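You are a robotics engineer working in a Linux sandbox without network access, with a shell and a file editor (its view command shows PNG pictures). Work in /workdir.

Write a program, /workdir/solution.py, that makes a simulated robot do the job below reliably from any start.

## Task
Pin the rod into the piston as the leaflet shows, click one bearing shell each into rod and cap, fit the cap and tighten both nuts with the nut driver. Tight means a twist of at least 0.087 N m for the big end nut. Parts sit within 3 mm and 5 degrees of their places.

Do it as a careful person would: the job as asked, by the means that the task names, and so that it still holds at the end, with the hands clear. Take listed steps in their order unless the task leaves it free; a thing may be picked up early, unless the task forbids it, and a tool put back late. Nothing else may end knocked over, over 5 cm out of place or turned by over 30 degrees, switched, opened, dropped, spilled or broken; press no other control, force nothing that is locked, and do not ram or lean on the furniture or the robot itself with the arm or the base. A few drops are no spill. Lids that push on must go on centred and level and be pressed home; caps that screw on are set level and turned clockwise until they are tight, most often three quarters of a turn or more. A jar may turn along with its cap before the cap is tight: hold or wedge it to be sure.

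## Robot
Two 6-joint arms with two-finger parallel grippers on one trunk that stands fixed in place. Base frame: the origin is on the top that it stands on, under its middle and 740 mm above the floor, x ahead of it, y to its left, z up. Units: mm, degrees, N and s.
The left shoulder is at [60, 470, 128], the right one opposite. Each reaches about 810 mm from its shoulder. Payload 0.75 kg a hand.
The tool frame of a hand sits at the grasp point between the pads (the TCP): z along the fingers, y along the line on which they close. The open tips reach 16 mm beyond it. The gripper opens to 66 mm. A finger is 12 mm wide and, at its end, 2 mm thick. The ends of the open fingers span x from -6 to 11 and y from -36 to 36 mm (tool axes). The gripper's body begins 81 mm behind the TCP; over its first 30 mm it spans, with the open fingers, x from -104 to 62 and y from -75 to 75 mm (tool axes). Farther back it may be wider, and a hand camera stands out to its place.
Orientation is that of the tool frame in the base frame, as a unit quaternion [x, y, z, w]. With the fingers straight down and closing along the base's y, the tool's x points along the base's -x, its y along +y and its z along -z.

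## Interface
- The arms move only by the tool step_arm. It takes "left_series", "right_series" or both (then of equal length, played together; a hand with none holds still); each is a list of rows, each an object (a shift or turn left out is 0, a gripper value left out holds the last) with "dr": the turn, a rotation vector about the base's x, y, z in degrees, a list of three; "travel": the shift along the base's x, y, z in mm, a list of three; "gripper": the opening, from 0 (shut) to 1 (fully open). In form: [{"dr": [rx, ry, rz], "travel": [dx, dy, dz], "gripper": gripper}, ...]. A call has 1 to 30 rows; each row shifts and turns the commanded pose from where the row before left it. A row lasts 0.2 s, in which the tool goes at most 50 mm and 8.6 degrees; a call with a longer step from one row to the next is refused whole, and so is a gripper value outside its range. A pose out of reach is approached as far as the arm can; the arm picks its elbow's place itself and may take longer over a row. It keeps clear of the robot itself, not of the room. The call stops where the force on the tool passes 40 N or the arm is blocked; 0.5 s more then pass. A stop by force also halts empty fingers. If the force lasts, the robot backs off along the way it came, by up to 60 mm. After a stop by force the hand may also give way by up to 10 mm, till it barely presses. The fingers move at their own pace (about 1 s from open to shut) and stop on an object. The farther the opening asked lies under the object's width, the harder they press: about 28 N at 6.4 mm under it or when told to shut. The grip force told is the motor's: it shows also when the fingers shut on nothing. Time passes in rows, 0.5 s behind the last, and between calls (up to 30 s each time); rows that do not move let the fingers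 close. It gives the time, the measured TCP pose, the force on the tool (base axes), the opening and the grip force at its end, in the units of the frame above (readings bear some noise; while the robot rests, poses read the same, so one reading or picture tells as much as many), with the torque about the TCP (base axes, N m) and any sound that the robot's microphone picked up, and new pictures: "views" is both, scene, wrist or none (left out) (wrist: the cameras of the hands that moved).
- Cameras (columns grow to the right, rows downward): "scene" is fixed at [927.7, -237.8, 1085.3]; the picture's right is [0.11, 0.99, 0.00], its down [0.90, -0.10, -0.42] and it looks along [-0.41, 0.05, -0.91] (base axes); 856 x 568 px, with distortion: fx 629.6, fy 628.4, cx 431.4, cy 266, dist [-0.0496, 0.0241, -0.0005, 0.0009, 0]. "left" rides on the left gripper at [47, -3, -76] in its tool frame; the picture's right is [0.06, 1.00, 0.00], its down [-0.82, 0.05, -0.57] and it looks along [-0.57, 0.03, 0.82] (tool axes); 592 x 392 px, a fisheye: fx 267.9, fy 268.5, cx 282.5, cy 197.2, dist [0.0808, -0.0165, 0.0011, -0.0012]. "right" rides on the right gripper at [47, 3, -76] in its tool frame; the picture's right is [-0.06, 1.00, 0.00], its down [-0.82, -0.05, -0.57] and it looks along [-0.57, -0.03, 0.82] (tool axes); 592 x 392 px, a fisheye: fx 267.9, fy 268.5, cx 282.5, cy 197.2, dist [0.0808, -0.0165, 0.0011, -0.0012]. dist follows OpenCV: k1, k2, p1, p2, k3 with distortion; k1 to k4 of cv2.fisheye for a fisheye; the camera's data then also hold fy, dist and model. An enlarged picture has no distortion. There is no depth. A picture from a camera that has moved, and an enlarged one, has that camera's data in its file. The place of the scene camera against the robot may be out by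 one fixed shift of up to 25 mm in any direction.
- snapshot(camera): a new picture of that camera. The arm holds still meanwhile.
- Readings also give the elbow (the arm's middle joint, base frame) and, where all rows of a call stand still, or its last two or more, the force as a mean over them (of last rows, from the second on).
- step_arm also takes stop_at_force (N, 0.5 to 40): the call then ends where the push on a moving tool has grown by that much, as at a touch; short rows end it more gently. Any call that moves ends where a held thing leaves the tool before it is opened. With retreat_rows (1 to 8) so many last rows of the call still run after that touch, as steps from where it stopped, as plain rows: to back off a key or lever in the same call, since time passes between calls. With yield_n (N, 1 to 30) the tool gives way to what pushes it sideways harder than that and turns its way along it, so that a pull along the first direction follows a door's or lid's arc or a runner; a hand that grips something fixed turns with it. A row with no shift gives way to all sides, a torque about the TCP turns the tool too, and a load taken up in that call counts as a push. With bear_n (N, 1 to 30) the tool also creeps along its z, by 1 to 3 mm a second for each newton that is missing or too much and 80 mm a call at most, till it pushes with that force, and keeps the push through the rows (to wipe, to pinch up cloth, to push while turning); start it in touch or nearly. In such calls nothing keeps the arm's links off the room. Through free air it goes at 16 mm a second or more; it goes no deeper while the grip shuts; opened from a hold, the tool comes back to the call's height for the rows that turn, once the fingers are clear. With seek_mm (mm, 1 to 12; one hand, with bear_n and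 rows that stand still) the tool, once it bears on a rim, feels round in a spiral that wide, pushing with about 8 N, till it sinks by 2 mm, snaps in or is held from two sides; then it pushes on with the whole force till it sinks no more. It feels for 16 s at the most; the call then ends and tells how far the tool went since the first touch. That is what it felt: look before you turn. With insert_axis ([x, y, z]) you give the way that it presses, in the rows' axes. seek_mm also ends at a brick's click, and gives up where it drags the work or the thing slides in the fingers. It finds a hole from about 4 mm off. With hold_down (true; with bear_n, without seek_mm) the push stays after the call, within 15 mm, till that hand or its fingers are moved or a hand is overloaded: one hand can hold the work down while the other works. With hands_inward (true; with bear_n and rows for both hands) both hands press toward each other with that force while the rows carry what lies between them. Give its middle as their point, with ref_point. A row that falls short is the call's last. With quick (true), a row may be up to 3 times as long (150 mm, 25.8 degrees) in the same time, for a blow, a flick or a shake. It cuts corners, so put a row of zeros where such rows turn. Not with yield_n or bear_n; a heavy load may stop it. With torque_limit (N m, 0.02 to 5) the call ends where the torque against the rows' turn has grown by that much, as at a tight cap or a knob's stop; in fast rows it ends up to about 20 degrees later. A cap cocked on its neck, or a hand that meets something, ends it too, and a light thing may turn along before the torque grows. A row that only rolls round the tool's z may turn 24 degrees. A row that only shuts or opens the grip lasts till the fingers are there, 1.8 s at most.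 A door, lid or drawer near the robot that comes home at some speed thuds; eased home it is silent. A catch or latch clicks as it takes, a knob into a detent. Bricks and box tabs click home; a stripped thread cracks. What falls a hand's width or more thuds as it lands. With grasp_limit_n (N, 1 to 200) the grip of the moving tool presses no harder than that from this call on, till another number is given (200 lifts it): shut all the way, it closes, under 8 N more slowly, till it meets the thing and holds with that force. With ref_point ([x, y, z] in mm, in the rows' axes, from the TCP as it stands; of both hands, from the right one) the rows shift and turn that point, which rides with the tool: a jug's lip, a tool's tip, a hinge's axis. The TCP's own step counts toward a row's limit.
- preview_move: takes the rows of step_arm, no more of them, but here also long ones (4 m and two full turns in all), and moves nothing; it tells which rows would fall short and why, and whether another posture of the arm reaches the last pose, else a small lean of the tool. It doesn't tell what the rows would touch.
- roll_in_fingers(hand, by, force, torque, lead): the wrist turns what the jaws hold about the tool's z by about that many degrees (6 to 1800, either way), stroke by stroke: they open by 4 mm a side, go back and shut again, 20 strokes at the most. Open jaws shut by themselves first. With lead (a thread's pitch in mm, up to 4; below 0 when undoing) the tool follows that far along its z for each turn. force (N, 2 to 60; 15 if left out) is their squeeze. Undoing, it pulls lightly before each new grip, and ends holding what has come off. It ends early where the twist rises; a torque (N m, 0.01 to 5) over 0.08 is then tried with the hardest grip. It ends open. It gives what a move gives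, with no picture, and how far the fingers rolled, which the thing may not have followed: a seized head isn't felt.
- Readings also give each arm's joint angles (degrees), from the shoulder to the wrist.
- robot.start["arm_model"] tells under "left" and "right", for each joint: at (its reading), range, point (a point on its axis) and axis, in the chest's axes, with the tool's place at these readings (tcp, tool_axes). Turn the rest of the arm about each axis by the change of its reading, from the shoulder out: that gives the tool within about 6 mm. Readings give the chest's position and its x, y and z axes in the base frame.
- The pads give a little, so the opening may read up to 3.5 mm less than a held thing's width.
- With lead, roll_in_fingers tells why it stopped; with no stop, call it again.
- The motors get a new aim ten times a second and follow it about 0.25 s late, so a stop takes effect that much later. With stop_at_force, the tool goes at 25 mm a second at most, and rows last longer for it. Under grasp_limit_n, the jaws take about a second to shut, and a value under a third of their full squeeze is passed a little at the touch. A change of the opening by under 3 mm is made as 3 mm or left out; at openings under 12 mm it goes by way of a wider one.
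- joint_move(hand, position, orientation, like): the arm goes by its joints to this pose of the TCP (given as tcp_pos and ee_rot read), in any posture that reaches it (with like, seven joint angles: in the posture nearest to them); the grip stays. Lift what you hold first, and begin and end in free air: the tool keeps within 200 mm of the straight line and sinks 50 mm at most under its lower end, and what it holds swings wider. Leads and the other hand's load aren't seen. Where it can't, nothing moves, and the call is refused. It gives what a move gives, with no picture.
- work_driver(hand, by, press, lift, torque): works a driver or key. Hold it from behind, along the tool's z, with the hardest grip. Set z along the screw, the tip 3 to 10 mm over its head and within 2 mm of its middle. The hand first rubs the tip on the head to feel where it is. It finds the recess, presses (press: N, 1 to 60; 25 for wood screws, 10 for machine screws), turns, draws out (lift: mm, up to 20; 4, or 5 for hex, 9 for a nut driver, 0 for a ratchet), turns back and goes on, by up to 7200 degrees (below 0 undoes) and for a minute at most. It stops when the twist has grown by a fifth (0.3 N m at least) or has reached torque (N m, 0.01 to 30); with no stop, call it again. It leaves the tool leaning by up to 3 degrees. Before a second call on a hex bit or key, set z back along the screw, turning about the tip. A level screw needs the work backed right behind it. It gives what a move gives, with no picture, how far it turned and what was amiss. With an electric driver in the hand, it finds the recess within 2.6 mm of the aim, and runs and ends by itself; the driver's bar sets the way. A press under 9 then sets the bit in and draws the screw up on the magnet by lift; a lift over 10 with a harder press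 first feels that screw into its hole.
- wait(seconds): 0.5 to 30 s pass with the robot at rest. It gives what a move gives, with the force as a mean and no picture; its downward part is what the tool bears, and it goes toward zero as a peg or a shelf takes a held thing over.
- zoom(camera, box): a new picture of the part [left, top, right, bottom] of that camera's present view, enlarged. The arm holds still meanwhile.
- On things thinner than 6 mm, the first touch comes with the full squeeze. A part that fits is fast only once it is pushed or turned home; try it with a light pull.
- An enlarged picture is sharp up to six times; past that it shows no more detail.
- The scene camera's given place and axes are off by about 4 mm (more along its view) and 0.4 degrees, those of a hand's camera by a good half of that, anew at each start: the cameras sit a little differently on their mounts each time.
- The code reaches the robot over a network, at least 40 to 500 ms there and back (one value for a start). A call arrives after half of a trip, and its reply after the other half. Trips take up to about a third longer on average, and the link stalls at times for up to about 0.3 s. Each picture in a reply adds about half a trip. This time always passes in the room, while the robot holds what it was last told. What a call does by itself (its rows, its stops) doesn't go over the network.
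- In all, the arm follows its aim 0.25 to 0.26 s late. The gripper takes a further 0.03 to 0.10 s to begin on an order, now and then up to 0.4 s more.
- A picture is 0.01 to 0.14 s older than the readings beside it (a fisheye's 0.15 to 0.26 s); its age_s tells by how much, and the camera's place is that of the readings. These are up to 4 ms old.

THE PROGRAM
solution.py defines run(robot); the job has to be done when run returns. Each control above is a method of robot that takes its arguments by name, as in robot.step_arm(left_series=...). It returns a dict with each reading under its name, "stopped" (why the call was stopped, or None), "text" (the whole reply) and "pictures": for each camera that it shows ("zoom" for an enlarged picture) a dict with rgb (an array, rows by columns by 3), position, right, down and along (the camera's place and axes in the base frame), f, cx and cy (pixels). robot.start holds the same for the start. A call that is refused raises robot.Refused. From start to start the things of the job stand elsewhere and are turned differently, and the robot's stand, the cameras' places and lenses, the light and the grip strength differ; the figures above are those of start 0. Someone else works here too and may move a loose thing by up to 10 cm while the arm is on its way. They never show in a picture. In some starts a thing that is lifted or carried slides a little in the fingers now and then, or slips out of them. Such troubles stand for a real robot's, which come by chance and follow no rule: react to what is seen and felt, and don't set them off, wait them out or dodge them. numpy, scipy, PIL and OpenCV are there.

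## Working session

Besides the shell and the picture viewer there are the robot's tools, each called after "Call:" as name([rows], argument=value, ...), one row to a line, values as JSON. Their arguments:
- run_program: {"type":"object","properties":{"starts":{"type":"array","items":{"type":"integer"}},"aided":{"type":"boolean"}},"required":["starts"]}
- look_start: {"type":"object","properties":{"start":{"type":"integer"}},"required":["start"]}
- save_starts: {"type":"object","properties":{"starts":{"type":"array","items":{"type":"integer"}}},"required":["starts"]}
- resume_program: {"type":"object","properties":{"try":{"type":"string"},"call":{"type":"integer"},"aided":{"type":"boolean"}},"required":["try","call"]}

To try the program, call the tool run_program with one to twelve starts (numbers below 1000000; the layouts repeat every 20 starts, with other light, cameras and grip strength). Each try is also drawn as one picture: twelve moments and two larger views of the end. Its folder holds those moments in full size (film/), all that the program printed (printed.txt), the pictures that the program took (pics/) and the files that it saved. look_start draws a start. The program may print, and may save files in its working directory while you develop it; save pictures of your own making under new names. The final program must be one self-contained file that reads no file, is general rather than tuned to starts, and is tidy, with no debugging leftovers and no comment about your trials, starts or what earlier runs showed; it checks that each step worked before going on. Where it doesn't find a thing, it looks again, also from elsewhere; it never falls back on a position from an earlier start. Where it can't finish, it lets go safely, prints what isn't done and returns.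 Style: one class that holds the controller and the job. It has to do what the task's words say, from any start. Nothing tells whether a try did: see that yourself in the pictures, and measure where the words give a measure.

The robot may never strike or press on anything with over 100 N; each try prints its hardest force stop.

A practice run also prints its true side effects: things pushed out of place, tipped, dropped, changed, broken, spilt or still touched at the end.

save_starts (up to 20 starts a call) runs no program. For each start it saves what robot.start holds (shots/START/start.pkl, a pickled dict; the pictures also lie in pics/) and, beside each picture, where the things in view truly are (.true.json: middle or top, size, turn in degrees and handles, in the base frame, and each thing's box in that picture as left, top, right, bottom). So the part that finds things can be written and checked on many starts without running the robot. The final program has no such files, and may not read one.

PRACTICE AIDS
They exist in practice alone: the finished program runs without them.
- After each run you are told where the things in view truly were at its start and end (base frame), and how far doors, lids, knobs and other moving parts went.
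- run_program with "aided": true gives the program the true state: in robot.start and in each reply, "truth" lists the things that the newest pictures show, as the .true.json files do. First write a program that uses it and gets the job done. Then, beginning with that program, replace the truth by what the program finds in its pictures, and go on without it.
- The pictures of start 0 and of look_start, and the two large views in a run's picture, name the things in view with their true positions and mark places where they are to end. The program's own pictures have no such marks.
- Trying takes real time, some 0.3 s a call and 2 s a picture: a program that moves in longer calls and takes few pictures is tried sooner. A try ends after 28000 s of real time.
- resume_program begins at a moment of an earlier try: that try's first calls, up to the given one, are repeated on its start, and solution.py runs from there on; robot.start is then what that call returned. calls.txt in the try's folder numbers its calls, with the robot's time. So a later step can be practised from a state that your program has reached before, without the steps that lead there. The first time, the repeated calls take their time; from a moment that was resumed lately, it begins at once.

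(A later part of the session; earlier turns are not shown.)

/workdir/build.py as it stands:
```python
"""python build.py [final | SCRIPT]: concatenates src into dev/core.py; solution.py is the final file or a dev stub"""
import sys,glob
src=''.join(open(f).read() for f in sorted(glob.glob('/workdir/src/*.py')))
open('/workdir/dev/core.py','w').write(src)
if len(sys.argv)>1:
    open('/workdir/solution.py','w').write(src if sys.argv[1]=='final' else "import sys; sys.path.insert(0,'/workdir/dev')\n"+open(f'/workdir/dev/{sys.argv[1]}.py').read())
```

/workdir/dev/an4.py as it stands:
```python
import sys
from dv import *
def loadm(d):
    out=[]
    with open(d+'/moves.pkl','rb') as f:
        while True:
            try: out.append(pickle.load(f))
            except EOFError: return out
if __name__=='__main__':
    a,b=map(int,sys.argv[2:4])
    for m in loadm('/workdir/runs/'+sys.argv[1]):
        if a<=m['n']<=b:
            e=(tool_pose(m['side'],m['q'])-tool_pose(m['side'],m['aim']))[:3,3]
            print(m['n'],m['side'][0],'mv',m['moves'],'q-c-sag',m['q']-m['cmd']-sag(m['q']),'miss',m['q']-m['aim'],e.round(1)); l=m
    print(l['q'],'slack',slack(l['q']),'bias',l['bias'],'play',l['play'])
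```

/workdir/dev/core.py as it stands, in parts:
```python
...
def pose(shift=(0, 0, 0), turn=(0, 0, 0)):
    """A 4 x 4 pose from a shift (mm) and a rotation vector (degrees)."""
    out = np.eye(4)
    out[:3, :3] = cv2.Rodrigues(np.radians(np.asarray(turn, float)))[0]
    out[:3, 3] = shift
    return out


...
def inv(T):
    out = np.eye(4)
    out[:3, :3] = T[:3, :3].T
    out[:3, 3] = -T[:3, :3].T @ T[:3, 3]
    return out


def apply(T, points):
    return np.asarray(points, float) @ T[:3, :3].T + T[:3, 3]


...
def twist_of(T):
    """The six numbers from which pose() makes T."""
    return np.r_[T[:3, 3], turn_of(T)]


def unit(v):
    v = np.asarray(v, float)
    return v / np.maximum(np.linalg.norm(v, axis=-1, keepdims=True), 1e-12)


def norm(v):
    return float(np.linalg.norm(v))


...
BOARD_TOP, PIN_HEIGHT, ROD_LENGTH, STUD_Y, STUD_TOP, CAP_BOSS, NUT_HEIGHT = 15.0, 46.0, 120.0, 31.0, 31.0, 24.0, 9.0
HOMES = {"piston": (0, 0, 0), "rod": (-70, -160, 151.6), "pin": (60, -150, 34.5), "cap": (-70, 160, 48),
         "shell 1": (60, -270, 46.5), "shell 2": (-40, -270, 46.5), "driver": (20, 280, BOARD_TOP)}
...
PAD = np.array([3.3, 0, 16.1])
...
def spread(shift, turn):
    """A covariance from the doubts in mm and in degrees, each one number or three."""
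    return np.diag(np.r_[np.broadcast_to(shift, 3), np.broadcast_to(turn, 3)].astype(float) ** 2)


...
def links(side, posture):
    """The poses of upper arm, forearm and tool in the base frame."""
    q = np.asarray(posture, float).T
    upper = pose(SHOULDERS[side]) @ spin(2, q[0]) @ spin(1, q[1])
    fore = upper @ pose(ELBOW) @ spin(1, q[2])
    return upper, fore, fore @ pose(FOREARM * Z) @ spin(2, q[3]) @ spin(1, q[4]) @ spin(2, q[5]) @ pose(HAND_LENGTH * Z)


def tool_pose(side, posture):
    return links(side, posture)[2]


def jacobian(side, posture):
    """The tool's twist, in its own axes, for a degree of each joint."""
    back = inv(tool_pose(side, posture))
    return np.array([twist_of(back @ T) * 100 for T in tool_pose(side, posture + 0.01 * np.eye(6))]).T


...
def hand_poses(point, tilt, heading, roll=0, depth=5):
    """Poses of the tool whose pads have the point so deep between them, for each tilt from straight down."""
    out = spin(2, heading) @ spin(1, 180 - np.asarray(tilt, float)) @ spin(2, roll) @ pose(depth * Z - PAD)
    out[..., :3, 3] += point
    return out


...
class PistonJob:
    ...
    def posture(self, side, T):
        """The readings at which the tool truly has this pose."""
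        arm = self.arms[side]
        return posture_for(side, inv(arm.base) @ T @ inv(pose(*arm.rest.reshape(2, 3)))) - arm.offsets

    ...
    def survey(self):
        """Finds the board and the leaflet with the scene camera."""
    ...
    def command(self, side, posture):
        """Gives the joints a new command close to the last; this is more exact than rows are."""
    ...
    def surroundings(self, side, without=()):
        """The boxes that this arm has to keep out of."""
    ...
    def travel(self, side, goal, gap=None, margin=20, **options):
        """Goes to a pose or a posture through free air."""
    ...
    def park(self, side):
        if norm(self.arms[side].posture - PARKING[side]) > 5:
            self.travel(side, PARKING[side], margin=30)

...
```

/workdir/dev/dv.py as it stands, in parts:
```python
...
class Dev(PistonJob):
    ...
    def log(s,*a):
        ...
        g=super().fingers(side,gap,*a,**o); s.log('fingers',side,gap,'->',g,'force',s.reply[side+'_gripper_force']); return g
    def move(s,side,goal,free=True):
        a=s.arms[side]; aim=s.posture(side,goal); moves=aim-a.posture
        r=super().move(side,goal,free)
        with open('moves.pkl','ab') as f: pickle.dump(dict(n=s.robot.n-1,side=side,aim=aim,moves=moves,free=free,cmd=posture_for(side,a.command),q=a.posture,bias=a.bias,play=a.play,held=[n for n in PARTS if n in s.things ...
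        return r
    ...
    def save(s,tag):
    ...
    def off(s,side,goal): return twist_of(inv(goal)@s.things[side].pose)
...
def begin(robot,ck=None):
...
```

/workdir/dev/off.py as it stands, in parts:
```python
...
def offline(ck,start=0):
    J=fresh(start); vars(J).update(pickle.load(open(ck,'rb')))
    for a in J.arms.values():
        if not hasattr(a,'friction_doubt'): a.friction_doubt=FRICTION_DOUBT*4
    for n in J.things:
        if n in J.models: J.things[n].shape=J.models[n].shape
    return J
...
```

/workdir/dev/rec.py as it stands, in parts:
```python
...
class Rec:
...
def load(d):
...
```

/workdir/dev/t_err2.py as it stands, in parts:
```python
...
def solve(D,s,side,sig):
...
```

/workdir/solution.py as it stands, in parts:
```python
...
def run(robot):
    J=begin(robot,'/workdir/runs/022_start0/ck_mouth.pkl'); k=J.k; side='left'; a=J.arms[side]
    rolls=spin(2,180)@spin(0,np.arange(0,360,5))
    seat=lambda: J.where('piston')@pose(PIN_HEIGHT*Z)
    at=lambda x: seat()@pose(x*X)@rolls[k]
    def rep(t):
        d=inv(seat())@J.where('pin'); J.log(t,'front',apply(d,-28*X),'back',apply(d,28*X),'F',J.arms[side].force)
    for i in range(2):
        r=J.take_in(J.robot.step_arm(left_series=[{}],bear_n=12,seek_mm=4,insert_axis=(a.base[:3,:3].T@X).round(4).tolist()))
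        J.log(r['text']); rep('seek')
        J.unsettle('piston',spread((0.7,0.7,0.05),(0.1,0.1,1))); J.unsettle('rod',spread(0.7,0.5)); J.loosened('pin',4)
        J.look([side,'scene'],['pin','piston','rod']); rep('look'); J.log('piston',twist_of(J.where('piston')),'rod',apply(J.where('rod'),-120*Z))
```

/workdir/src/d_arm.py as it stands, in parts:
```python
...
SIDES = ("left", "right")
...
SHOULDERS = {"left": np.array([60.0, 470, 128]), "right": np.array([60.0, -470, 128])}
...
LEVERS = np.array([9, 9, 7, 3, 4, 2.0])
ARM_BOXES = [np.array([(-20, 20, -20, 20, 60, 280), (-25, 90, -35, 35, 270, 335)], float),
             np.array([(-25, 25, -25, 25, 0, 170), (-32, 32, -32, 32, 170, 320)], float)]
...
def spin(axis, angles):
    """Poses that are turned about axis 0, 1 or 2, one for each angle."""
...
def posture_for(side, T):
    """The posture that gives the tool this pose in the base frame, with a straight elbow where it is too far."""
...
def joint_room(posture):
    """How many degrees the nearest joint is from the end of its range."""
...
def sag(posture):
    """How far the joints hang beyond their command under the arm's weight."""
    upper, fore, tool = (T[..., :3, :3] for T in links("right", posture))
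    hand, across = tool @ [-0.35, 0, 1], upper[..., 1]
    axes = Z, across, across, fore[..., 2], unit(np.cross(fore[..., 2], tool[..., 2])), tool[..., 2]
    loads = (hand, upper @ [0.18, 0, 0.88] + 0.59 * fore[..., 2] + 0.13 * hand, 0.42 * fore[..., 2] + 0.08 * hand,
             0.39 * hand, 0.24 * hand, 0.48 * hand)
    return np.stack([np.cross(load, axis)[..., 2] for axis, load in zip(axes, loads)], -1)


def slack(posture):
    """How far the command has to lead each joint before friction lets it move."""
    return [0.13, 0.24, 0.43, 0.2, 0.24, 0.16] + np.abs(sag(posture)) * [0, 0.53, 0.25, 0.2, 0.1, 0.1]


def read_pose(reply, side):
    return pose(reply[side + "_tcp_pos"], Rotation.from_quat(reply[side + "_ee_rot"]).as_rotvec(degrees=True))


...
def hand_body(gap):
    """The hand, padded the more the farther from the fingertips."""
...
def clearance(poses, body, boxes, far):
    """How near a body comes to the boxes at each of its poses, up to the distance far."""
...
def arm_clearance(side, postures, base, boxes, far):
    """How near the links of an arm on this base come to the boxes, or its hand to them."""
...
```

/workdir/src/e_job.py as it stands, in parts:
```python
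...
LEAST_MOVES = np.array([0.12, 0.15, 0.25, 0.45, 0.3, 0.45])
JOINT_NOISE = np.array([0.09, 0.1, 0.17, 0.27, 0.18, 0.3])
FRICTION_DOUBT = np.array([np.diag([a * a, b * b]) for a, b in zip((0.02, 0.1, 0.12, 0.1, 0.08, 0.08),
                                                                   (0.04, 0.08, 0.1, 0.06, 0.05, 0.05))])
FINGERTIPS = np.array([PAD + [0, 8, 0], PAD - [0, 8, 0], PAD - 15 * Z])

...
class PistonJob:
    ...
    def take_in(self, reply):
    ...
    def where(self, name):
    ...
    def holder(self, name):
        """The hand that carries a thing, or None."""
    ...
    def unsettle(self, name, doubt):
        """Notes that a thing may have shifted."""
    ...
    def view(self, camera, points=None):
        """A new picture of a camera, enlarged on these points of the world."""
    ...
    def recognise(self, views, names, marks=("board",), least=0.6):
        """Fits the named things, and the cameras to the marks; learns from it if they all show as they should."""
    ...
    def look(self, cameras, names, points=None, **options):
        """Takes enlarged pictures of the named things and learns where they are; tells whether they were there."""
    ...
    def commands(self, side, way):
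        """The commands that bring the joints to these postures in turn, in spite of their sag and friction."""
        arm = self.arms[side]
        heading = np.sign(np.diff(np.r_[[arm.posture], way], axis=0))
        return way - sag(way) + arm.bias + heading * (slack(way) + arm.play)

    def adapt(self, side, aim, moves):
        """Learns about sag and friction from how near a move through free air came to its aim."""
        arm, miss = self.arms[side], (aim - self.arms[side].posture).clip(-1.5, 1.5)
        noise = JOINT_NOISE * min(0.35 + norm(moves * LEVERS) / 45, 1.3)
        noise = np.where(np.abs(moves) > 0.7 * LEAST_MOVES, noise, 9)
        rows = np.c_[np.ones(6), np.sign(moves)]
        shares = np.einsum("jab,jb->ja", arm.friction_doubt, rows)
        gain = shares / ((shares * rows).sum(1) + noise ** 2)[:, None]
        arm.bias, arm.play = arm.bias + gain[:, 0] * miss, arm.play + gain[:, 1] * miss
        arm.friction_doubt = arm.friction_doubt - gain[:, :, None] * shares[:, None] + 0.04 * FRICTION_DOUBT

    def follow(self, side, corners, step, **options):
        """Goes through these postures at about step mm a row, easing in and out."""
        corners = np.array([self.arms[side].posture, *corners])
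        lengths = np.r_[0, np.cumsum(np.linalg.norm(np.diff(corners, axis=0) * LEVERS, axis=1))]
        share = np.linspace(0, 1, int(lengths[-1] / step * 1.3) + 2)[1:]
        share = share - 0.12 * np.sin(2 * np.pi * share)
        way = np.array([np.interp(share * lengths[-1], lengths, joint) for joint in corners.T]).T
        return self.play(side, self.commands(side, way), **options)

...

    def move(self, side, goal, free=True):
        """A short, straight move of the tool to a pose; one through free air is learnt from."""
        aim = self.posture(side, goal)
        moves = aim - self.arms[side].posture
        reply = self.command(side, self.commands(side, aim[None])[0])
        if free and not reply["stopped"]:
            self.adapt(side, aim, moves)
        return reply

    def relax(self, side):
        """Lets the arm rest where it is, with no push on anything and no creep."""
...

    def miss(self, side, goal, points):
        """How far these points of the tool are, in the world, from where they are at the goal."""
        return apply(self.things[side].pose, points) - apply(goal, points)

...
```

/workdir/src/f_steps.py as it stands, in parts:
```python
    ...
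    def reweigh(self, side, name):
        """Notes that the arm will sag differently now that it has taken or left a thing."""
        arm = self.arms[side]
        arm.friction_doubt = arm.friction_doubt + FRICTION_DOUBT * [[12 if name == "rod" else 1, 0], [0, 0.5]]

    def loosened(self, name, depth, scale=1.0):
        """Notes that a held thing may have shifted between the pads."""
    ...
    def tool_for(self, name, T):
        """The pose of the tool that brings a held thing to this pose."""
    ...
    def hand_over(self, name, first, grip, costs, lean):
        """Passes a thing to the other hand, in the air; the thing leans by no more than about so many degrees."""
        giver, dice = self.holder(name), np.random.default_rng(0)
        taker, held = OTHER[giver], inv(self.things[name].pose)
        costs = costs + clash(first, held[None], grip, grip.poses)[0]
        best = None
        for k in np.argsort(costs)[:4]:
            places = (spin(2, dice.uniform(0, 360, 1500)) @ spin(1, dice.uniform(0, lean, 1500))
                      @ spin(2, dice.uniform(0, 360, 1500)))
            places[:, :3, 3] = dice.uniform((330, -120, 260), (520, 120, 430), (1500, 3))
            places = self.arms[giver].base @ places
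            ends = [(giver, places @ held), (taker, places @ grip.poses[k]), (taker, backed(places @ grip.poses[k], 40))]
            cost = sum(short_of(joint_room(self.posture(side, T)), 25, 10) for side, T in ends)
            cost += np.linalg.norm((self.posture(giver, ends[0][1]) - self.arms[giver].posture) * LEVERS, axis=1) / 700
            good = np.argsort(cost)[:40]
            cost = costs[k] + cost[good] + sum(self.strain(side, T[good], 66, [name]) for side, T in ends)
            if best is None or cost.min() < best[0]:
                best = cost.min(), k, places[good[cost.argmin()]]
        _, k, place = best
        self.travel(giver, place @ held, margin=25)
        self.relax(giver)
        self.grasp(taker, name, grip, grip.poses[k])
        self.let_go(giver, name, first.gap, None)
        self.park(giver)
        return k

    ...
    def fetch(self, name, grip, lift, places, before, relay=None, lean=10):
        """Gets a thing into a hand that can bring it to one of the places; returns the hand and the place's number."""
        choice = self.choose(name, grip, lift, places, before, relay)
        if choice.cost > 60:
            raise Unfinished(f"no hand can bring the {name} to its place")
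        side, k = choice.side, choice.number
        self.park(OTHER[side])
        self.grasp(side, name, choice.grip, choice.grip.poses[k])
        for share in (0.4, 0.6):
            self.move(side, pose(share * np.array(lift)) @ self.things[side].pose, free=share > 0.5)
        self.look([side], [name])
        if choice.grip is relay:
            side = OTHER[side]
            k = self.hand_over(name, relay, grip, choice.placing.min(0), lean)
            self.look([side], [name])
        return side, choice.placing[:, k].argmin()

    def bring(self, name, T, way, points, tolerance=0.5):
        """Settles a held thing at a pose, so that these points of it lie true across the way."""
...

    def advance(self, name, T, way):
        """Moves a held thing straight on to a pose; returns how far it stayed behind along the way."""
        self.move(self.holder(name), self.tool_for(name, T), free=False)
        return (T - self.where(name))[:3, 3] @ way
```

```bash
cd /workdir/dev && cat > an10.py <<'EOF'
from an5 import *
W=np.array([jacobian('right',q)/np.array([.3,.3,.3,.12,.12,.12])[:,None] for q in Q])
up,fo,to=[T[:,:3,:3] for T in links('right',Q)]
ax=[up[:,:,1],up[:,:,1],fo[:,:,2],unit(np.cross(fo[:,:,2],to[:,:,2])),to[:,:,2]]
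def model(p,pr=False):
    H=to@[p[0],0,1]; tq=lambda a,r: np.cross(r,a)[:,2]
    g=np.c_[0*Q[:,0],tq(ax[0],up@[p[1],0,p[2]]+p[3]*fo[:,:,2]+p[4]*H),tq(ax[1],p[5]*fo[:,:,2]+p[6]*H),tq(ax[2],p[7]*H),tq(ax[3],p[8]*H),tq(ax[4],p[9]*H)]
    return g,p[10:16]+np.abs(g)*p[16:22]
def res(p):
    g,s=model(p); return np.r_[np.einsum('nij,nj->ni',W,E-g+S*s).ravel(),p[16]*10,p[21]*10]
p0=np.r_[-0.35,.18,.88,.59,.13,.42,.08,.39,.24,.48,0.13, 0.24, 0.43, 0.2, 0.24, 0.16,0, 0.53, 0.25, 0.2, 0.1, 0.1]
print('before',res(p0)[:-2].reshape(-1,6).std(0))
p=least_squares(res,p0,loss='soft_l1',f_scale=2).x; print(np.round(p[:10],3),'\n',np.round(p[10:16],3),np.round(p[16:],3)); print('after',res(p)[:-2].reshape(-1,6).std(0))
g,s=model(p); r=E-g+S*s; left=[]
for t in np.unique(tag):
    m=tag==t; A=np.concatenate([W[m],-W[m]*S[m][:,None]],2).reshape(-1,12); b=np.einsum('nij,nj->ni',W[m],r[m]).ravel()
    x=np.linalg.lstsq(A,b,rcond=None)[0]; print(t,'bias',x[:6],'play',x[6:],(b-A@x).reshape(-1,6).std(0))
EOF
python an10.py
```

```text
before [2.75 2.19 2.02 1.13 1.19 1.32]
[-0.07  0.21  0.83  0.56  0.13  0.44  0.09  0.43  0.23  2.42] 
 [0.07 0.24 0.51 0.14 0.23 0.17] [ 0.    0.5  -0.06  0.25 -0.14 -0.04]
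after [1.82 1.56 1.39 1.09 1.07 1.25]
12l bias [-0.    0.   -0.01 -0.    0.02  0.03] play [-0.03 -0.01  0.05  0.05  0.03  0.  ] [1.27 1.5  1.08 0.93 0.99 1.39]
12r bias [-0.    0.03 -0.02  0.01  0.02 -0.  ] play [-0.02  0.03 -0.06  0.   -0.02  0.01] [1.38 1.46 1.06 1.09 1.07 1.17]
t1l bias [-0.01 -0.    0.01  0.03  0.    0.02] play [ 0.01  0.02  0.03 -0.01 -0.02  0.01] [1.46 1.21 1.14 1.03 1.15 1.12]
t1r bias [-0.01  0.01 -0.   -0.02 -0.01 -0.03] play [ 0.02  0.02  0.01  0.02 -0.01 -0.01] [1.09 1.34 1.14 0.92 1.14 1.2 ]
t7l bias [ 0.   -0.01  0.    0.05  0.01 -0.02] play [ 0.02 -0.04 -0.   -0.03  0.03  0.03] [1.47 1.18 1.32 1.07 0.91 1.14]
t7r bias [-0.   -0.01 -0.01  0.   -0.01 -0.03] play [ 0.01 -0.01 -0.02 -0.02  0.02 -0.01] [1.93 1.2  1.3  1.27 0.82 1.18]
```

```bash
cd /workdir && python - <<'EOF'
s=open('src/d_arm.py').read()
s=s.replace("tool @ [-0.35, 0, 1]","tool @ [-0.1, 0, 1]")
s=s.replace('''    loads = (hand, upper @ [0.18, 0, 0.88] + 0.59 * fore[..., 2] + 0.13 * hand, 0.42 * fore[..., 2] + 0.08 * hand,
             0.39 * hand, 0.24 * hand, 0.48 * hand)''','''    loads = (hand, upper @ [0.21, 0, 0.83] + 0.56 * fore[..., 2] + 0.13 * hand, 0.44 * fore[..., 2] + 0.09 * hand,
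             0.43 * hand, 0.23 * hand, 1.7 * hand)''')
s=s.replace("[0.13, 0.24, 0.43, 0.2, 0.24, 0.16] + np.abs(sag(posture)) * [0, 0.53, 0.25, 0.2, 0.1, 0.1]","[0.13, 0.24, 0.5, 0.16, 0.21, 0.16] + np.abs(sag(posture)) * [0, 0.5, 0, 0.2, 0, 0]")
open('src/d_arm.py','w').write(s)
EOF
cat > dev/x5.py <<'EOF'
from dv import *
def run(robot):
    J=begin(robot); J.survey()
    for side in SIDES: J.park(side)
    dice=np.random.default_rng(int(abs(robot.start['left_ft_force'][0])*1000+abs(robot.start['right_joint angles'][0])*100+J.arms['left'].base[0,3]**2))
    data=[]
    for side in SIDES:
        a=J.arms[side]; n=0
        while n<5:
            spot=dice.uniform((-100,-200,100),(60,100,260))*[1,1 if side=='right' else -1,1]
            out=spot-apply(a.base,SHOULDERS[side]); heading=np.degrees(np.arctan2(out[1],out[0]))+dice.uniform(-60,60)
            T=hand_poses(spot,dice.uniform(20,75),heading,dice.choice([0,0,180])+dice.normal(0,20))
            q=J.posture(side,T); B=J.surroundings(side)
            if joint_room(q)<8 or clearance(T[None],hand_body(66),B,70)[0]<60 or arm_clearance(side,q,a.base,B,70)[0]<55: continue
            try: J.travel(side,q,margin=45)
            except Unfinished: continue
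            n+=1; d=None
            for k in range(22):
                if k%2==0 or dice.random()<0.3: d=unit(unit(dice.normal(size=3))+(T-J.things[side].pose)[:3,3]/12)
                q0=a.posture; c0=posture_for(side,a.command)
                aim=J.posture(side,pose(J.things[side].pose[:3,3]-T[:3,3]+d*np.exp(dice.uniform(np.log(1),np.log(14))))@T)
                cmd=aim-sag(aim)+np.sign(aim-q0)*slack(aim)
                J.command(side,cmd); data.append((side,n,k,q0,c0,aim,cmd,a.posture,J.t))
        J.park(side)
    pickle.dump(data,open('fr.pkl','wb'))
EOF
python build.py x5
```

```text
(no output)
```

Call:
run_program(starts=[2,9])

```text
start 2: the program ran to its end; ended at 246 s after 235 calls; force stops 0; side effects: none; picture: runs/024_start2/film.png
truly, at the start (base frame, mm): forged piston rod middle [485.0, -130.0, 100.0], turned 90.0 degrees; wrist pin middle [615.0, -120.0, 35.0], turned 90.0 degrees; big end cap middle [485.0, 190.0, 34.0], turned 90.0 degrees; bearing shell middle [615.0, -240.0, 35.0], turned 90.0 degrees; bearing shell middle [515.0, -240.0, 35.0], turned 90.0 degrees; big end nut middle [568.0, 195.0, 20.0], turned 159.0 degrees; big end nut middle [492.0, 128.0, 20.0], turned 19.0 degrees; mailer leaflet middle [233.0, -860.0, 173.0], turned 90.0 degrees; cylinder head leaflet middle [27.0, -860.0, 173.0], turned 90.0 degrees
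truly, at the end (base frame, mm): forged piston rod middle [485.0, -130.0, 100.0], turned 90.0 degrees; wrist pin middle [615.0, -120.0, 35.0], turned 90.0 degrees; big end cap middle [485.0, 190.0, 34.0], turned 90.0 degrees; bearing shell middle [615.0, -240.0, 35.0], turned 90.0 degrees; bearing shell middle [515.0, -240.0, 35.0], turned 90.0 degrees; big end nut middle [568.0, 195.0, 20.0], turned 159.0 degrees; big end nut middle [492.0, 128.0, 20.0], turned 19.0 degrees; stubby nut driver middle [575.0, 310.0, 64.0], turned 90.0 degrees; piston leaflet middle [207.0, -28.0, 133.0], turned 87.0 degrees

start 9: the program ran to its end; ended at 259 s after 236 calls; force stops 0; side effects: none; picture: runs/024_start9/film.png
truly, at the start (base frame, mm): forged piston rod middle [485.0, -180.0, 100.0], turned 90.0 degrees; wrist pin middle [615.0, -170.0, 35.0], turned 90.0 degrees; big end cap middle [485.0, 140.0, 34.0], turned 90.0 degrees; bearing shell middle [615.0, -290.0, 35.0], turned 90.0 degrees; bearing shell middle [515.0, -290.0, 35.0], turned 90.0 degrees; big end nut middle [439.0, -3.0, 20.0], turned -80.0 degrees; big end nut middle [434.0, 139.0, 20.0], turned -79.0 degrees; mailer leaflet middle [234.0, -910.0, 173.0], turned 90.0 degrees; piston leaflet middle [212.0, -110.0, 133.0], turned 91.0 degrees; piston parts board middle [535.0, -20.0, 81.0], turned 90.0 degrees; slipper piston middle [555.0, -20.0, 41.0], turned 90.0 degrees; stubby nut driver middle [575.0, 260.0, 64.0], turned 90.0 degrees; cylinder head leaflet middle [28.0, -910.0, 173.0], turned 90.0 degrees
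truly, at the end (base frame, mm): forged piston rod middle [485.0, -180.0, 100.0], turned 90.0 degrees; wrist pin middle [615.0, -170.0, 35.0], turned 90.0 degrees; big end cap middle [485.0, 140.0, 34.0], turned 90.0 degrees; bearing shell middle [615.0, -290.0, 35.0], turned 90.0 degrees; bearing shell middle [515.0, -290.0, 35.0], turned 90.0 degrees; big end nut middle [439.0, -3.0, 20.0], turned -80.0 degrees; big end nut middle [434.0, 139.0, 20.0], turned -79.0 degrees; piston leaflet middle [212.0, -110.0, 133.0], turned 91.0 degrees; stubby nut driver middle [575.0, 260.0, 64.0], turned 90.0 degrees
```

```bash
cd /workdir/dev && cat > an11.py <<'EOF'
from dv import *
D=[(r[-1]+d[0][0],)+d for r in sorted(glob.glob('/workdir/runs/024_*')) for d in pickle.load(open(r+'/fr.pkl','rb')) if d[2]>0]
tag=np.array([d[0] for d in D]); Q0,C0,AIM,C,Q=[np.array([d[k] for d in D]) for k in (4,5,6,7,8)]
MV=AIM-Q0; S=np.sign(MV); MISS=Q-AIM
W=np.array([jacobian('right',q)/np.array([.3,.3,.3,.12,.12,.12])[:,None] for q in Q])
if __name__=='__main__':
  e=np.einsum('nij,nj->ni',W,MISS)*[.3,.3,.3,.12,.12,.12]; L=np.linalg.norm((tool_pose('right',AIM)-tool_pose('right',Q0))[:,:3,3],axis=1)
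  for a,b in ((1,2),(2,3.5),(3.5,6),(6,10),(10,15)): m=(L>a)&(L<=b); print('L',a,b,m.sum(),'cart sd',e[m].std(0))
  edges=[0,0.03,0.06,0.1,0.15,0.22,0.3,0.45,0.7,1.1,3]
  for j in range(6):
    print('joint',j)
    for rev in (0,1):
        R=(np.sign(Q0-C0-sag(Q0))[:,j]==S[:,j])==rev
        out=[]
        for a,b in zip(edges,edges[1:]):
            m=(np.abs(MV[:,j])>a)&(np.abs(MV[:,j])<=b)&R
            out.append('%5.2f±%.2f'%((MISS*S)[m,j].mean(),(MISS*S)[m,j].std()) if m.sum()>3 else '     -    ')
        print('  rev' if rev else '  fwd',' '.join(out))
  print(edges)
EOF
python an11.py
```

```text
L 1 2 92 cart sd [0.85 0.69 0.76 0.15 0.13 0.15]
L 2 3.5 93 cart sd [0.82 0.64 0.73 0.15 0.14 0.16]
L 3.5 6 88 cart sd [0.83 0.53 0.76 0.15 0.15 0.15]
L 6 10 92 cart sd [0.55 0.5  0.69 0.15 0.15 0.13]
L 10 15 55 cart sd [0.58 0.65 0.58 0.16 0.15 0.17]
joint 0
  fwd -0.00±0.03 -0.01±0.04 -0.03±0.04 -0.04±0.06 -0.05±0.08 -0.05±0.07 -0.05±0.06 -0.01±0.07 -0.01±0.07  0.08±0.08
  rev -0.01±0.03 -0.04±0.04 -0.03±0.07 -0.05±0.07 -0.08±0.07 -0.06±0.08 -0.05±0.09 -0.02±0.07  0.00±0.08  0.08±0.11
joint 1
  fwd  0.06±0.06  0.05±0.07  0.04±0.07 -0.00±0.09  0.01±0.11  0.01±0.17 -0.07±0.12 -0.09±0.12 -0.08±0.12 -0.06±0.15
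  rev -0.03±0.08 -0.08±0.04 -0.00±0.13 -0.08±0.11 -0.05±0.13 -0.13±0.08 -0.06±0.12 -0.12±0.16 -0.08±0.13 -0.18±0.13
joint 2
  fwd  0.30±0.13  0.24±0.12  0.17±0.15  0.10±0.13  0.11±0.19  0.23±0.19  0.02±0.20  0.06±0.23 -0.06±0.23 -0.08±0.22
  rev      -      0.13±0.32 -0.06±0.11  0.16±0.26  0.01±0.15 -0.03±0.19 -0.02±0.19 -0.10±0.26  0.08±0.26 -0.04±0.27
joint 3
  fwd  0.07±0.08 -0.01±0.23 -0.02±0.14  0.07±0.17  0.01±0.18  0.04±0.28 -0.04±0.18  0.02±0.28 -0.10±0.35  0.04±0.34
  rev -0.02±0.16  0.03±0.20 -0.04±0.09 -0.03±0.16 -0.00±0.16 -0.03±0.17  0.03±0.15  0.04±0.41 -0.01±0.36  0.34±0.28
joint 4
  fwd  0.06±0.12  0.08±0.12  0.12±0.14  0.01±0.12  0.06±0.13  0.04±0.26  0.01±0.22 -0.05±0.24 -0.10±0.21 -0.08±0.22
  rev  0.18±0.21      -      0.08±0.17  0.05±0.24 -0.04±0.20 -0.06±0.22 -0.02±0.26 -0.00±0.24 -0.11±0.21 -0.08±0.32
joint 5
  fwd      -      0.01±0.18 -0.01±0.20  0.23±0.40  0.08±0.22 -0.09±0.27 -0.04±0.20 -0.11±0.27 -0.02±0.39 -0.08±0.27
  rev -0.06±0.15 -0.09±0.15 -0.02±0.14 -0.10±0.25  0.01±0.22 -0.03±0.27 -0.03±0.26  0.14±0.46  0.05±0.26  0.05±0.31
[0, 0.03, 0.06, 0.1, 0.15, 0.22, 0.3, 0.45, 0.7, 1.1, 3]
```

```bash
cd /workdir/dev && cat > an12.py <<'EOF'
from an11 import *
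sc=np.array([.15,.2,.3,.3,.3,.3]); E0=Q0-C0-sag(Q0)
def run(name,feats,per_arm=False):
    F=[np.einsum('nij,nj->nij',W,f) for f in feats]
    if per_arm: F+=[W*(S*(tag==t)[:,None])[:,None] for t in np.unique(tag)[1:]]
    A=np.concatenate(F,2).reshape(len(Q)*6,-1); b=np.einsum('nij,nj->ni',W,MISS).ravel()
    x=np.linalg.lstsq(A,b,rcond=None)[0]; print(name,((b-A@x).reshape(-1,6)*[.3,.3,.3,.12,.12,.12]).std(0)); print(np.round(x.reshape(-1,6),3))
sm=np.exp(-np.abs(MV)/sc)
run('S',[S]); run('S,small',[S,S*sm]); run('+state',[S,S*sm,E0/slack(Q0),E0/slack(Q0)*sm]); run('+arm',[S,S*sm,E0/slack(Q0)*sm,np.ones_like(S)],True)
EOF
python an12.py
```

```text
S [0.59 0.53 0.58 0.14 0.14 0.15]
[[-0.02  0.    0.1   0.07  0.06  0.03]]
S,small [0.56 0.5  0.53 0.13 0.13 0.14]
[[-0.02 -0.06  0.01 -0.03 -0.03 -0.02]
 [-0.02  0.12  0.16  0.16  0.16  0.1 ]]
+state [0.55 0.49 0.52 0.13 0.13 0.14]
[[-0.02 -0.06  0.01 -0.04 -0.04 -0.02]
 [-0.02  0.12  0.16  0.17  0.17  0.09]
 [ 0.   -0.01 -0.01  0.   -0.01  0.01]
 [-0.01 -0.01 -0.03 -0.03 -0.01 -0.04]]
+arm [0.5  0.48 0.48 0.13 0.13 0.14]
[[-0.03 -0.02  0.06 -0.02 -0.   -0.04]
 [-0.02  0.12  0.16  0.16  0.14  0.1 ]
 [-0.01 -0.02 -0.03 -0.03 -0.02 -0.02]
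 [-0.    0.03 -0.02  0.01  0.01  0.  ]
 [ 0.02 -0.06 -0.03 -0.   -0.04 -0.01]
 [-0.   -0.07 -0.09 -0.01 -0.03  0.03]
 [ 0.    0.01 -0.01 -0.02  0.    0.02]]
```

```bash
cd /workdir && python - <<'EOF'
s=open('src/d_arm.py').read()
i=s.index("def slack("); j=s.index("def read_pose")
s=s[:i]+'''def slack(posture, moves):
    """How far the command has to lead each joint to get it through its friction, on moves of this size."""
    full = [0.15, 0.28, 0.48, 0.19, 0.23, 0.18] + np.abs(sag(posture)) * [0, 0.5, 0, 0.2, 0, 0]
    return full - [-0.02, 0.12, 0.16, 0.16, 0.15, 0.1] * np.exp(-np.abs(moves) / [0.15, 0.2, 0.3, 0.3, 0.3, 0.3])


def give(side, posture, force, point=PAD):
    """How far the joints give under a force, told in the tool's axes, on a point of the tool."""
    return COMPLIANCE * (jacobian(side, posture).T @ np.r_[force * 0.0573, np.cross(point, force) / 1000])


'''+s[j:]
s=s.replace("ARM_BOXES = [","COMPLIANCE = np.array([0.23, 0.115, 0.1, 0.42, 0.22, 1.5])\nARM_BOXES = [",1)
open('src/d_arm.py','w').write(s)
s=open('src/e_job.py').read()
i=s.index("JOINT_NOISE ="); j=s.index("FINGERTIPS =")
s=s[:i]+'''MOVE_NOISE = spread(0.45, 0.13)
FRICTION_DOUBT = np.diag([0.01, 0.04, 0.04, 0.04, 0.04, 0.04, 0.03, 0.05, 0.06, 0.04, 0.04, 0.04]) ** 2
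'''+s[j:]
s=s.replace('''        heading = np.sign(np.diff(np.r_[[arm.posture], way], axis=0))
        return way - sag(way) + arm.bias + heading * (slack(way) + arm.play)''','''        moves = np.diff(np.r_[[arm.posture], way], axis=0)
        return way - sag(way) + arm.bias + np.sign(moves) * (slack(way, moves) + arm.play)''')
i=s.index("    def adapt"); j=s.index("    def follow")
s=s[:i]+'''    def adapt(self, side, aim, moves):
        """Learns about sag and friction from how near a move through free air came to its aim."""
        arm, back = self.arms[side], np.linalg.inv(jacobian(side, aim))
        noise = back @ MOVE_NOISE @ back.T + np.diag(np.where(np.abs(moves) > 0.5 * LEAST_MOVES, 0.02, 0.15) ** 2)
        rows = np.c_[np.eye(6), np.diag(np.sign(moves))]
        gain = np.linalg.solve(rows @ arm.friction_doubt @ rows.T + noise, rows @ arm.friction_doubt).T
        step = gain @ (aim - arm.posture).clip(-1, 1)
        arm.bias, arm.play = arm.bias + step[:6], arm.play + step[6:]
        arm.friction_doubt = arm.friction_doubt - gain @ rows @ arm.friction_doubt + 0.03 * FRICTION_DOUBT

'''+s[j:]
open('src/e_job.py','w').write(s)
s=open('src/f_steps.py').read()
s=s.replace("FRICTION_DOUBT * [[12 if name == \"rod\" else 1, 0], [0, 0.5]]","FRICTION_DOUBT")
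open('src/f_steps.py','w').write(s)
s=open('dev/dv.py').read()
s=s.replace("if not hasattr(a,'friction_doubt'):","if np.shape(getattr(a,'friction_doubt',0))!=(12,12):").replace("FRICTION_DOUBT*4","FRICTION_DOUBT")
open('dev/dv.py','w').write(s)
s=open('dev/off.py').read()
s=s.replace("if not hasattr(a,'friction_doubt'):","if np.shape(getattr(a,'friction_doubt',0))!=(12,12):").replace("FRICTION_DOUBT*4","FRICTION_DOUBT")
open('dev/off.py','w').write(s)
s=open('dev/an4.py').read().replace("slack(l['q'])","slack(l['q'],9)")
open('dev/an4.py','w').write(s)
EOF
cat > dev/x4.py <<'EOF'
from dv import *
def run(robot):
    J=begin(robot,'/workdir/runs/018_start0/ck_cal.pkl'); side='left'; a=J.arms[side]; out=[]
    for spot,tilt,head,roll in (((-20,215,15),20,-30,0),((-140,260,15),35,40,0),((-220,330,0),40,-100,0),((-5,110,15),40,-40,180)):
        T=hand_poses(np.array(spot,float),tilt,head,roll,0)
        low=apply(T,[(-1.6,0,16.1),(8.2,0,16.1)]); k=low[:,2].argmin(); tip=np.array([(-1.6,0,16.1),(8.2,0,16.1)])[k]; T=pose((spot[2]-low[k,2])*Z)@T
        try: J.travel(side,pose(25*Z)@T,gap=0)
        except Unfinished as e: J.log(e); continue
        J.recognise([J.view(side)],(),('board',*HOMES))
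        J.move(side,pose(6*Z)@T); J.move(side,pose(-2*Z)@T,free=False); J.log('touch',apply(a and J.things[side].pose,tip)-apply(T,tip))
        q0=a.posture; c0=posture_for(side,a.command); R=J.things[side].pose[:3,:3]; p0=apply(J.things[side].pose,tip)
        tang=unit(np.cross(Z,spot-apply(a.base,SHOULDERS[side])))
        for F in (-8*Z,-16*Z,-24*Z,-24*Z+4*tang,-24*Z+8*tang,-24*Z-4*tang,-8*Z):
            c=c0+give(side,q0,R.T@F,tip); r=J.command(side,c); r=J.take_in(J.robot.wait(seconds=0.5))
            J.log(F,'moved',apply(J.things[side].pose,tip)-p0,'F',r[side+'_mean force'],'M',r[side+'_moment'],'dq',a.posture-q0,'dc',c-c0)
            out.append((spot,F,c,a.posture,r[side+'_mean force'],r[side+'_moment'],tip))
        J.move(side,pose(20*Z)@T,free=False)
    pickle.dump(out,open('press.pkl','wb'))
EOF
python build.py x4
```

```text
(no output)
```

Call:
resume_program(try="018_start0", call=21)

```text
start 0: the program ran to its end; ended at 138 s after 59 calls; force stops 0; side effects: none; picture: runs/025_start0/film.png
truly, at the start (base frame, mm): forged piston rod middle [485.0, -130.0, 100.0], turned 90.0 degrees; wrist pin middle [615.0, -120.0, 35.0], turned 90.0 degrees; big end cap middle [485.0, 190.0, 34.0], turned 90.0 degrees; bearing shell middle [615.0, -240.0, 35.0], turned 90.0 degrees; bearing shell middle [515.0, -240.0, 35.0], turned 90.0 degrees; big end nut middle [395.0, 108.0, 20.0], turned 117.0 degrees; big end nut middle [457.0, 264.0, 20.0], turned -54.0 degrees; mailer leaflet middle [233.0, -860.0, 173.0], turned 90.0 degrees; piston leaflet middle [243.0, -34.0, 133.0], turned 90.0 degrees; stubby nut driver middle [575.0, 310.0, 64.0], turned 90.0 degrees; piston parts board middle [535.0, 30.0, 81.0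], turned 90.0 degrees; slipper piston middle [555.0, 30.0, 41.0], turned 90.0 degrees; cylinder head leaflet middle [27.0, -860.0, 173.0], turned 90.0 degrees
truly, at the end (base frame, mm): forged piston rod middle [485.0, -130.0, 100.0], turned 90.0 degrees; wrist pin middle [615.0, -120.0, 35.0], turned 90.0 degrees; big end cap middle [483.0, 191.0, 34.0], turned 90.0 degrees; bearing shell middle [615.0, -240.0, 35.0], turned 90.0 degrees; bearing shell middle [515.0, -240.0, 35.0], turned 90.0 degrees; big end nut middle [395.0, 108.0, 20.0], turned 117.0 degrees; slipper piston middle [555.0, 30.0, 41.0], turned 90.0 degrees; piston parts board middle [535.0, 30.0, 81.0], turned 90.0 degrees; stubby nut driver middle [575.0, 310.0, 64.0], turned 90.0 degrees; piston leaflet middle [243.0, -34.0, 133.0], turned 90.0 degrees
```

```bash
cd /workdir && grep -v "look\|left \[" runs/025_start0/log.txt | cut -c1-260
```

```text
[21 t48] there is no free way for the left arm
[25 t55] touch [0.03 0.3  0.72]
[27 t58] [-0. -0. -8.] moved [ 0.13 -0.06 -0.06] F [-4.67, 1.48, 14.87] M [0.14, 0.18, 0.18] dq [-0.06  0.04  0.02  0.18  0.02 -0.22] dc [ 0.01  0.35  0.17 -0.27 -0.11 -0.  ]
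[29 t60] [ -0.  -0. -16.] moved [ 0.31 -0.21 -0.07] F [-7.03, 4.81, 19.31] M [0.01, 0.0, -0.12] dq [-0.04  0.02  0.05  0.23 -0.09 -0.23] dc [ 0.01  0.69  0.34 -0.55 -0.21 -0.  ]
[31 t63] [ -0.  -0. -24.] moved [ 0.28 -0.26 -0.12] F [-4.53, 0.28, 24.01] M [0.21, 0.22, 0.2] dq [-0.06  0.02  0.08  0.27 -0.11 -0.45] dc [ 0.02  1.04  0.51 -0.82 -0.32 -0.  ]
[33 t65] [  1.85   3.55 -24.  ] moved [ 0.31 -0.14 -0.13] F [-6.82, 2.57, 22.57] M [0.04, 0.05, 0.01] dq [-0.06  0.05  0.05  0.28 -0.06 -0.15] dc [ 0.39  1.06  0.56 -0.68 -0.18  0.02]
[35 t68] [  3.7    7.09 -24.  ] moved [ 0.3  -0.15 -0.14] F [-5.37, -0.01, 22.49] M [0.11, 0.05, 0.08] dq [-0.07  0.05  0.06  0.31 -0.07 -0.11] dc [ 0.76  1.07  0.61 -0.54 -0.04  0.04]
[37 t70] [ -1.85  -3.55 -24.  ] moved [ 0.36 -0.17 -0.09] F [-6.37, 6.3, 21.82] M [0.2, 0.14, 0.21] dq [-0.01  0.07 -0.05  0.09 -0.01  0.06] dc [-0.35  1.02  0.46 -0.96 -0.46 -0.02]
[39 t73] [-0. -0. -8.] moved [ 0.35 -0.2  -0.01] F [-4.8, 2.9, 14.06] M [-0.11, 0.11, 0.04] dq [-0.06  0.05  0.01  0.24 -0.01 -0.41] dc [ 0.01  0.35  0.17 -0.27 -0.11 -0.  ]
[45 t85] touch [-0.41  0.44  0.79]
[47 t88] [-0. -0. -8.] moved [ 0.05 -0.   -0.12] F [-5.72, 4.28, 19.08] M [0.04, 0.06, 0.07] dq [ 0.08  0.08  0.01 -0.13  0.05  0.11] dc [ 0.02  0.25  0.13  0.29 -0.15 -0.  ]
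[49 t90] [ -0.  -0. -16.] moved [ 0.05 -0.   -0.12] F [-5.89, 3.17, 22.85] M [0.1, -0.07, 0.07] dq [ 0.08  0.08  0.01 -0.13  0.05  0.11] dc [ 0.03  0.49  0.27  0.57 -0.31 -0.  ]
[51 t93] [ -0.  -0. -24.] moved [ 0.07 -0.05 -0.19] F [-0.25, 5.54, 28.1] M [-0.18, 0.3, -0.21] dq [ 0.08  0.09  0.02 -0.18  0.03  0.13] dc [ 0.05  0.74  0.4   0.86 -0.46 -0.  ]
[53 t96] [  1.54   3.69 -24.  ] moved [ 0.07 -0.05 -0.19] F [-5.48, 3.43, 30.69] M [-0.03, 0.12, -0.02] dq [ 0.08  0.09  0.02 -0.18  0.03  0.13] dc [ 0.31  0.71  0.33  0.99 -0.59  0.01]
[55 t98] [  3.08   7.38 -24.  ] moved [ 0.14  0.1  -0.21] F [-8.96, 1.26, 29.57] M [-0.01, -0.06, 0.19] dq [ 0.11  0.07  0.05 -0.2  -0.02  0.08] dc [ 0.57  0.68  0.26  1.13 -0.72  0.02]
[57 t101] [ -1.54  -3.69 -24.  ] moved [ 0.08 -0.03 -0.19] F [-3.42, 4.46, 26.26] M [-0.08, 0.01, 0.09] dq [ 0.09  0.09  0.03 -0.2   0.02  0.02] dc [-0.22  0.76  0.47  0.72 -0.33 -0.01]
[59 t103] [-0. -0. -8.] moved [ 0.08 -0.03 -0.19] F [-3.7, 5.27, 23.0] M [0.04, 0.17, -0.06] dq [ 0.09  0.09  0.03 -0.2   0.02  0.02] dc [ 0.02  0.25  0.13  0.29 -0.15 -0.  ]
[65 t118] touch [ 2.77 -0.74  5.76]
[67 t121] [-0. -0. -8.] moved [ 2.88  0.39 -0.12] F [4.67, -1.22, 13.22] M [0.27, 0.88, -0.11] dq [-0.01  0.21  0.    0.92 -1.01 -1.49] dc [-0.02  0.54  0.31  0.04  0.23  0.  ]
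[69 t124] [ -0.  -0. -16.] moved [ 2.58  0.73 -0.51] F [2.84, 0.61, 16.87] M [0.12, 0.92, 0.01] dq [ 0.02  0.21 -0.01  0.94 -0.83 -2.17] dc [-0.05  1.09  0.62  0.07  0.47  0.  ]
[71 t126] [ -0.  -0. -24.] moved [ 2.13  0.86 -1.14] F [1.43, 1.16, 20.36] M [0.02, 1.03, 0.13] dq [ 0.09  0.25 -0.    0.21 -0.66 -2.1 ] dc [-0.07  1.63  0.92  0.11  0.7   0.  ]
[73 t129] [  2.26   3.3  -24.  ] moved [ 2.37  1.13 -1.29] F [3.31, -1.18, 20.33] M [0.14, 1.06, 0.13] dq [ 0.13  0.27 -0.01  0.19 -0.67 -2.13] dc [0.47 1.63 0.93 0.2  0.66 0.01]
[75 t131] [  4.51   6.61 -24.  ] moved [ 2.61  1.65 -1.42] F [1.84, -1.74, 19.92] M [0.17, 0.93, 0.19] dq [ 0.2   0.28 -0.02  0.02 -0.62 -2.1 ] dc [1.02 1.64 0.93 0.29 0.61 0.02]
[77 t134] [ -2.26  -3.3  -24.  ] moved [ 2.86  1.75 -1.42] F [3.56, 1.62, 20.16] M [0.04, 1.06, 0.06] dq [ 0.2   0.3  -0.07  0.29 -0.61 -2.43] dc [-0.61  1.62  0.92  0.02  0.75 -0.01]
[79 t137] [-0. -0. -8.] moved [ 3.11  1.51 -1.08] F [3.8, -0.87, 12.45] M [0.05, 0.68, 0.03] dq [ 0.21  0.3  -0.06 -0.   -0.71 -1.41] dc [-0.02  0.54  0.31  0.04  0.23  0.  ]
```

```bash
cd /workdir
python - <<'EOF'
s=open('src/d_arm.py').read()
s=s.replace("[0.23, 0.115, 0.1, 0.42, 0.22, 1.5]","[0.55, 0.2, 0.18, 0.73, 0.39, 2.6]")
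open('src/d_arm.py','w').write(s)
s=open('src/e_job.py').read()
i=s.index("    def move("); j=s.index("    def miss(")
s=s[:i]+'''    def move(self, side, goal, push=None):
        """A short, straight move of the tool to a pose, through free air or with a push (N) on what it meets."""
        aim = self.posture(side, goal)
        moves = aim - self.arms[side].posture
        lead = 0 if push is None else give(side, aim, push @ goal[:3, :3])
        reply = self.command(side, self.commands(side, aim[None])[0] + lead)
        if push is None and not reply["stopped"]:
            self.adapt(side, aim, moves)
        return reply

    def bear(self, side, push=0 * Z, point=PAD):
        """Lets the arm rest where it is, or push from there with a point of the tool."""
        arm = self.arms[side]
        lead = give(side, arm.posture, push @ self.things[side].pose[:3, :3], point)
        return self.command(side, arm.posture - sag(arm.posture) + arm.bias + lead)

'''+s[j:]
open('src/e_job.py','w').write(s)
s=open('src/f_steps.py').read()
s=s.replace("self.relax(giver)","self.bear(giver)").replace("free=share > 0.5)","None if share > 0.5 else 0 * Z)")
s=s.replace('''    def advance(self, name, T, way):
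        """Moves a held thing straight on to a pose; returns how far it stayed behind along the way."""
        self.move(self.holder(name), self.tool_for(name, T), free=False)''','''    def advance(self, name, T, way, force=0):
        """Moves a held thing straight on to a pose; returns how far it stayed behind along the way."""
        self.move(self.holder(name), self.tool_for(name, T), force * way)''')
open('src/f_steps.py','w').write(s)
s=open('dev/dv.py').read()
s=s.replace("def move(s,side,goal,free=True):","def move(s,side,goal,push=None):").replace("super().move(side,goal,free)","super().move(side,goal,push)").replace("free=free","push=push")
open('dev/dv.py','w').write(s)
EOF
cat > dev/x4.py <<'EOF'
from dv import *
def run(robot):
    J=begin(robot,'/workdir/runs/022_start0/ck_mouth.pkl'); k=J.k; side='left'; a=J.arms[side]
    rolls=spin(2,180)@spin(0,np.arange(0,360,5))
    seat=lambda: J.where('piston')@pose(PIN_HEIGHT*Z)
    at=lambda x,y=0: seat()@pose(x*X+y*Y)@rolls[k]
    def rep(t):
        d=inv(seat())@J.where('pin'); J.log(t,'front',apply(d,-28*X),'back',apply(d,28*X),'F',J.arms[side].force,'lead',(posture_for(side,a.command)-a.posture+sag(a.posture)))
    def see():
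        J.unsettle('piston',spread((0.7,0.7,0.05),(0.1,0.1,1))); J.unsettle('rod',spread(0.7,0.5)); J.loosened('pin',4)
        J.look([side,'scene'],['pin','piston','rod']); rep('look'); J.log('piston',twist_of(J.where('piston')),'rod',apply(J.where('rod'),-120*Z))
    pts=np.array([-28*X])
    J.bring('pin',at(-59,2),X,pts,0.7); rep('59')
    f=0
    for x in (-52,-45,-40,-35,-28,-21,-15):
        for n in range(4):
            short=J.advance('pin',at(x),X,f); rep((x,f))
            if short<2.5: break
            f+=2
        else: break
    see(); J.save('in')
EOF
python build.py x4
```

```text
(no output)
```

Call:
resume_program(try="022_start0", call=122)

```text
start 0: the program ran to its end; ended at 209 s after 11 calls; force stops 0; side effects: pr pin is still touched; picture: runs/026_start0/film.png
truly, at the start (base frame, mm): forged piston rod middle [485.0, -130.0, 100.0], turned 90.0 degrees; wrist pin middle [615.0, -120.0, 35.0], turned 90.0 degrees; big end cap middle [485.0, 190.0, 34.0], turned 90.0 degrees; bearing shell middle [615.0, -240.0, 35.0], turned 90.0 degrees; bearing shell middle [515.0, -240.0, 35.0], turned 90.0 degrees; big end nut middle [395.0, 108.0, 20.0], turned 117.0 degrees; big end nut middle [457.0, 264.0, 20.0], turned -54.0 degrees; mailer leaflet middle [233.0, -860.0, 173.0], turned 90.0 degrees; piston leaflet middle [243.0, -34.0, 133.0], turned 90.0 degrees; stubby nut driver middle [575.0, 310.0, 64.0], turned 90.0 degrees; piston parts board middle [535.0, 30.0, 81.0], turned 90.0 degrees; slipper piston middle [555.0, 30.0, 41.0], turned 90.0 degrees; cylinder head leaflet middle [27.0, -860.0, 173.0], turned 90.0 degrees
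truly, at the end (base frame, mm): forged piston rod middle [556.0, 30.0, 113.0], turned 90.0 degrees; wrist pin middle [499.0, 27.0, 55.0], turned -104.0 degrees; big end cap middle [485.0, 190.0, 34.0], turned 90.0 degrees; bearing shell middle [615.0, -240.0, 35.0], turned 90.0 degrees; bearing shell middle [515.0, -240.0, 35.0], turned 90.0 degrees; big end nut middle [457.0, 264.0, 20.0], turned -54.0 degrees; piston parts board middle [535.0, 30.0, 81.0], turned 90.0 degrees; slipper piston middle [556.0, 30.0, 41.0], turned 90.0 degrees; piston leaflet middle [243.0, -34.0, 133.0], turned 90.0 degrees; stubby nut driver middle [575.0, 310.0, 64.0], turned 90.0 degrees
checkpoint in call 133 t 207
```

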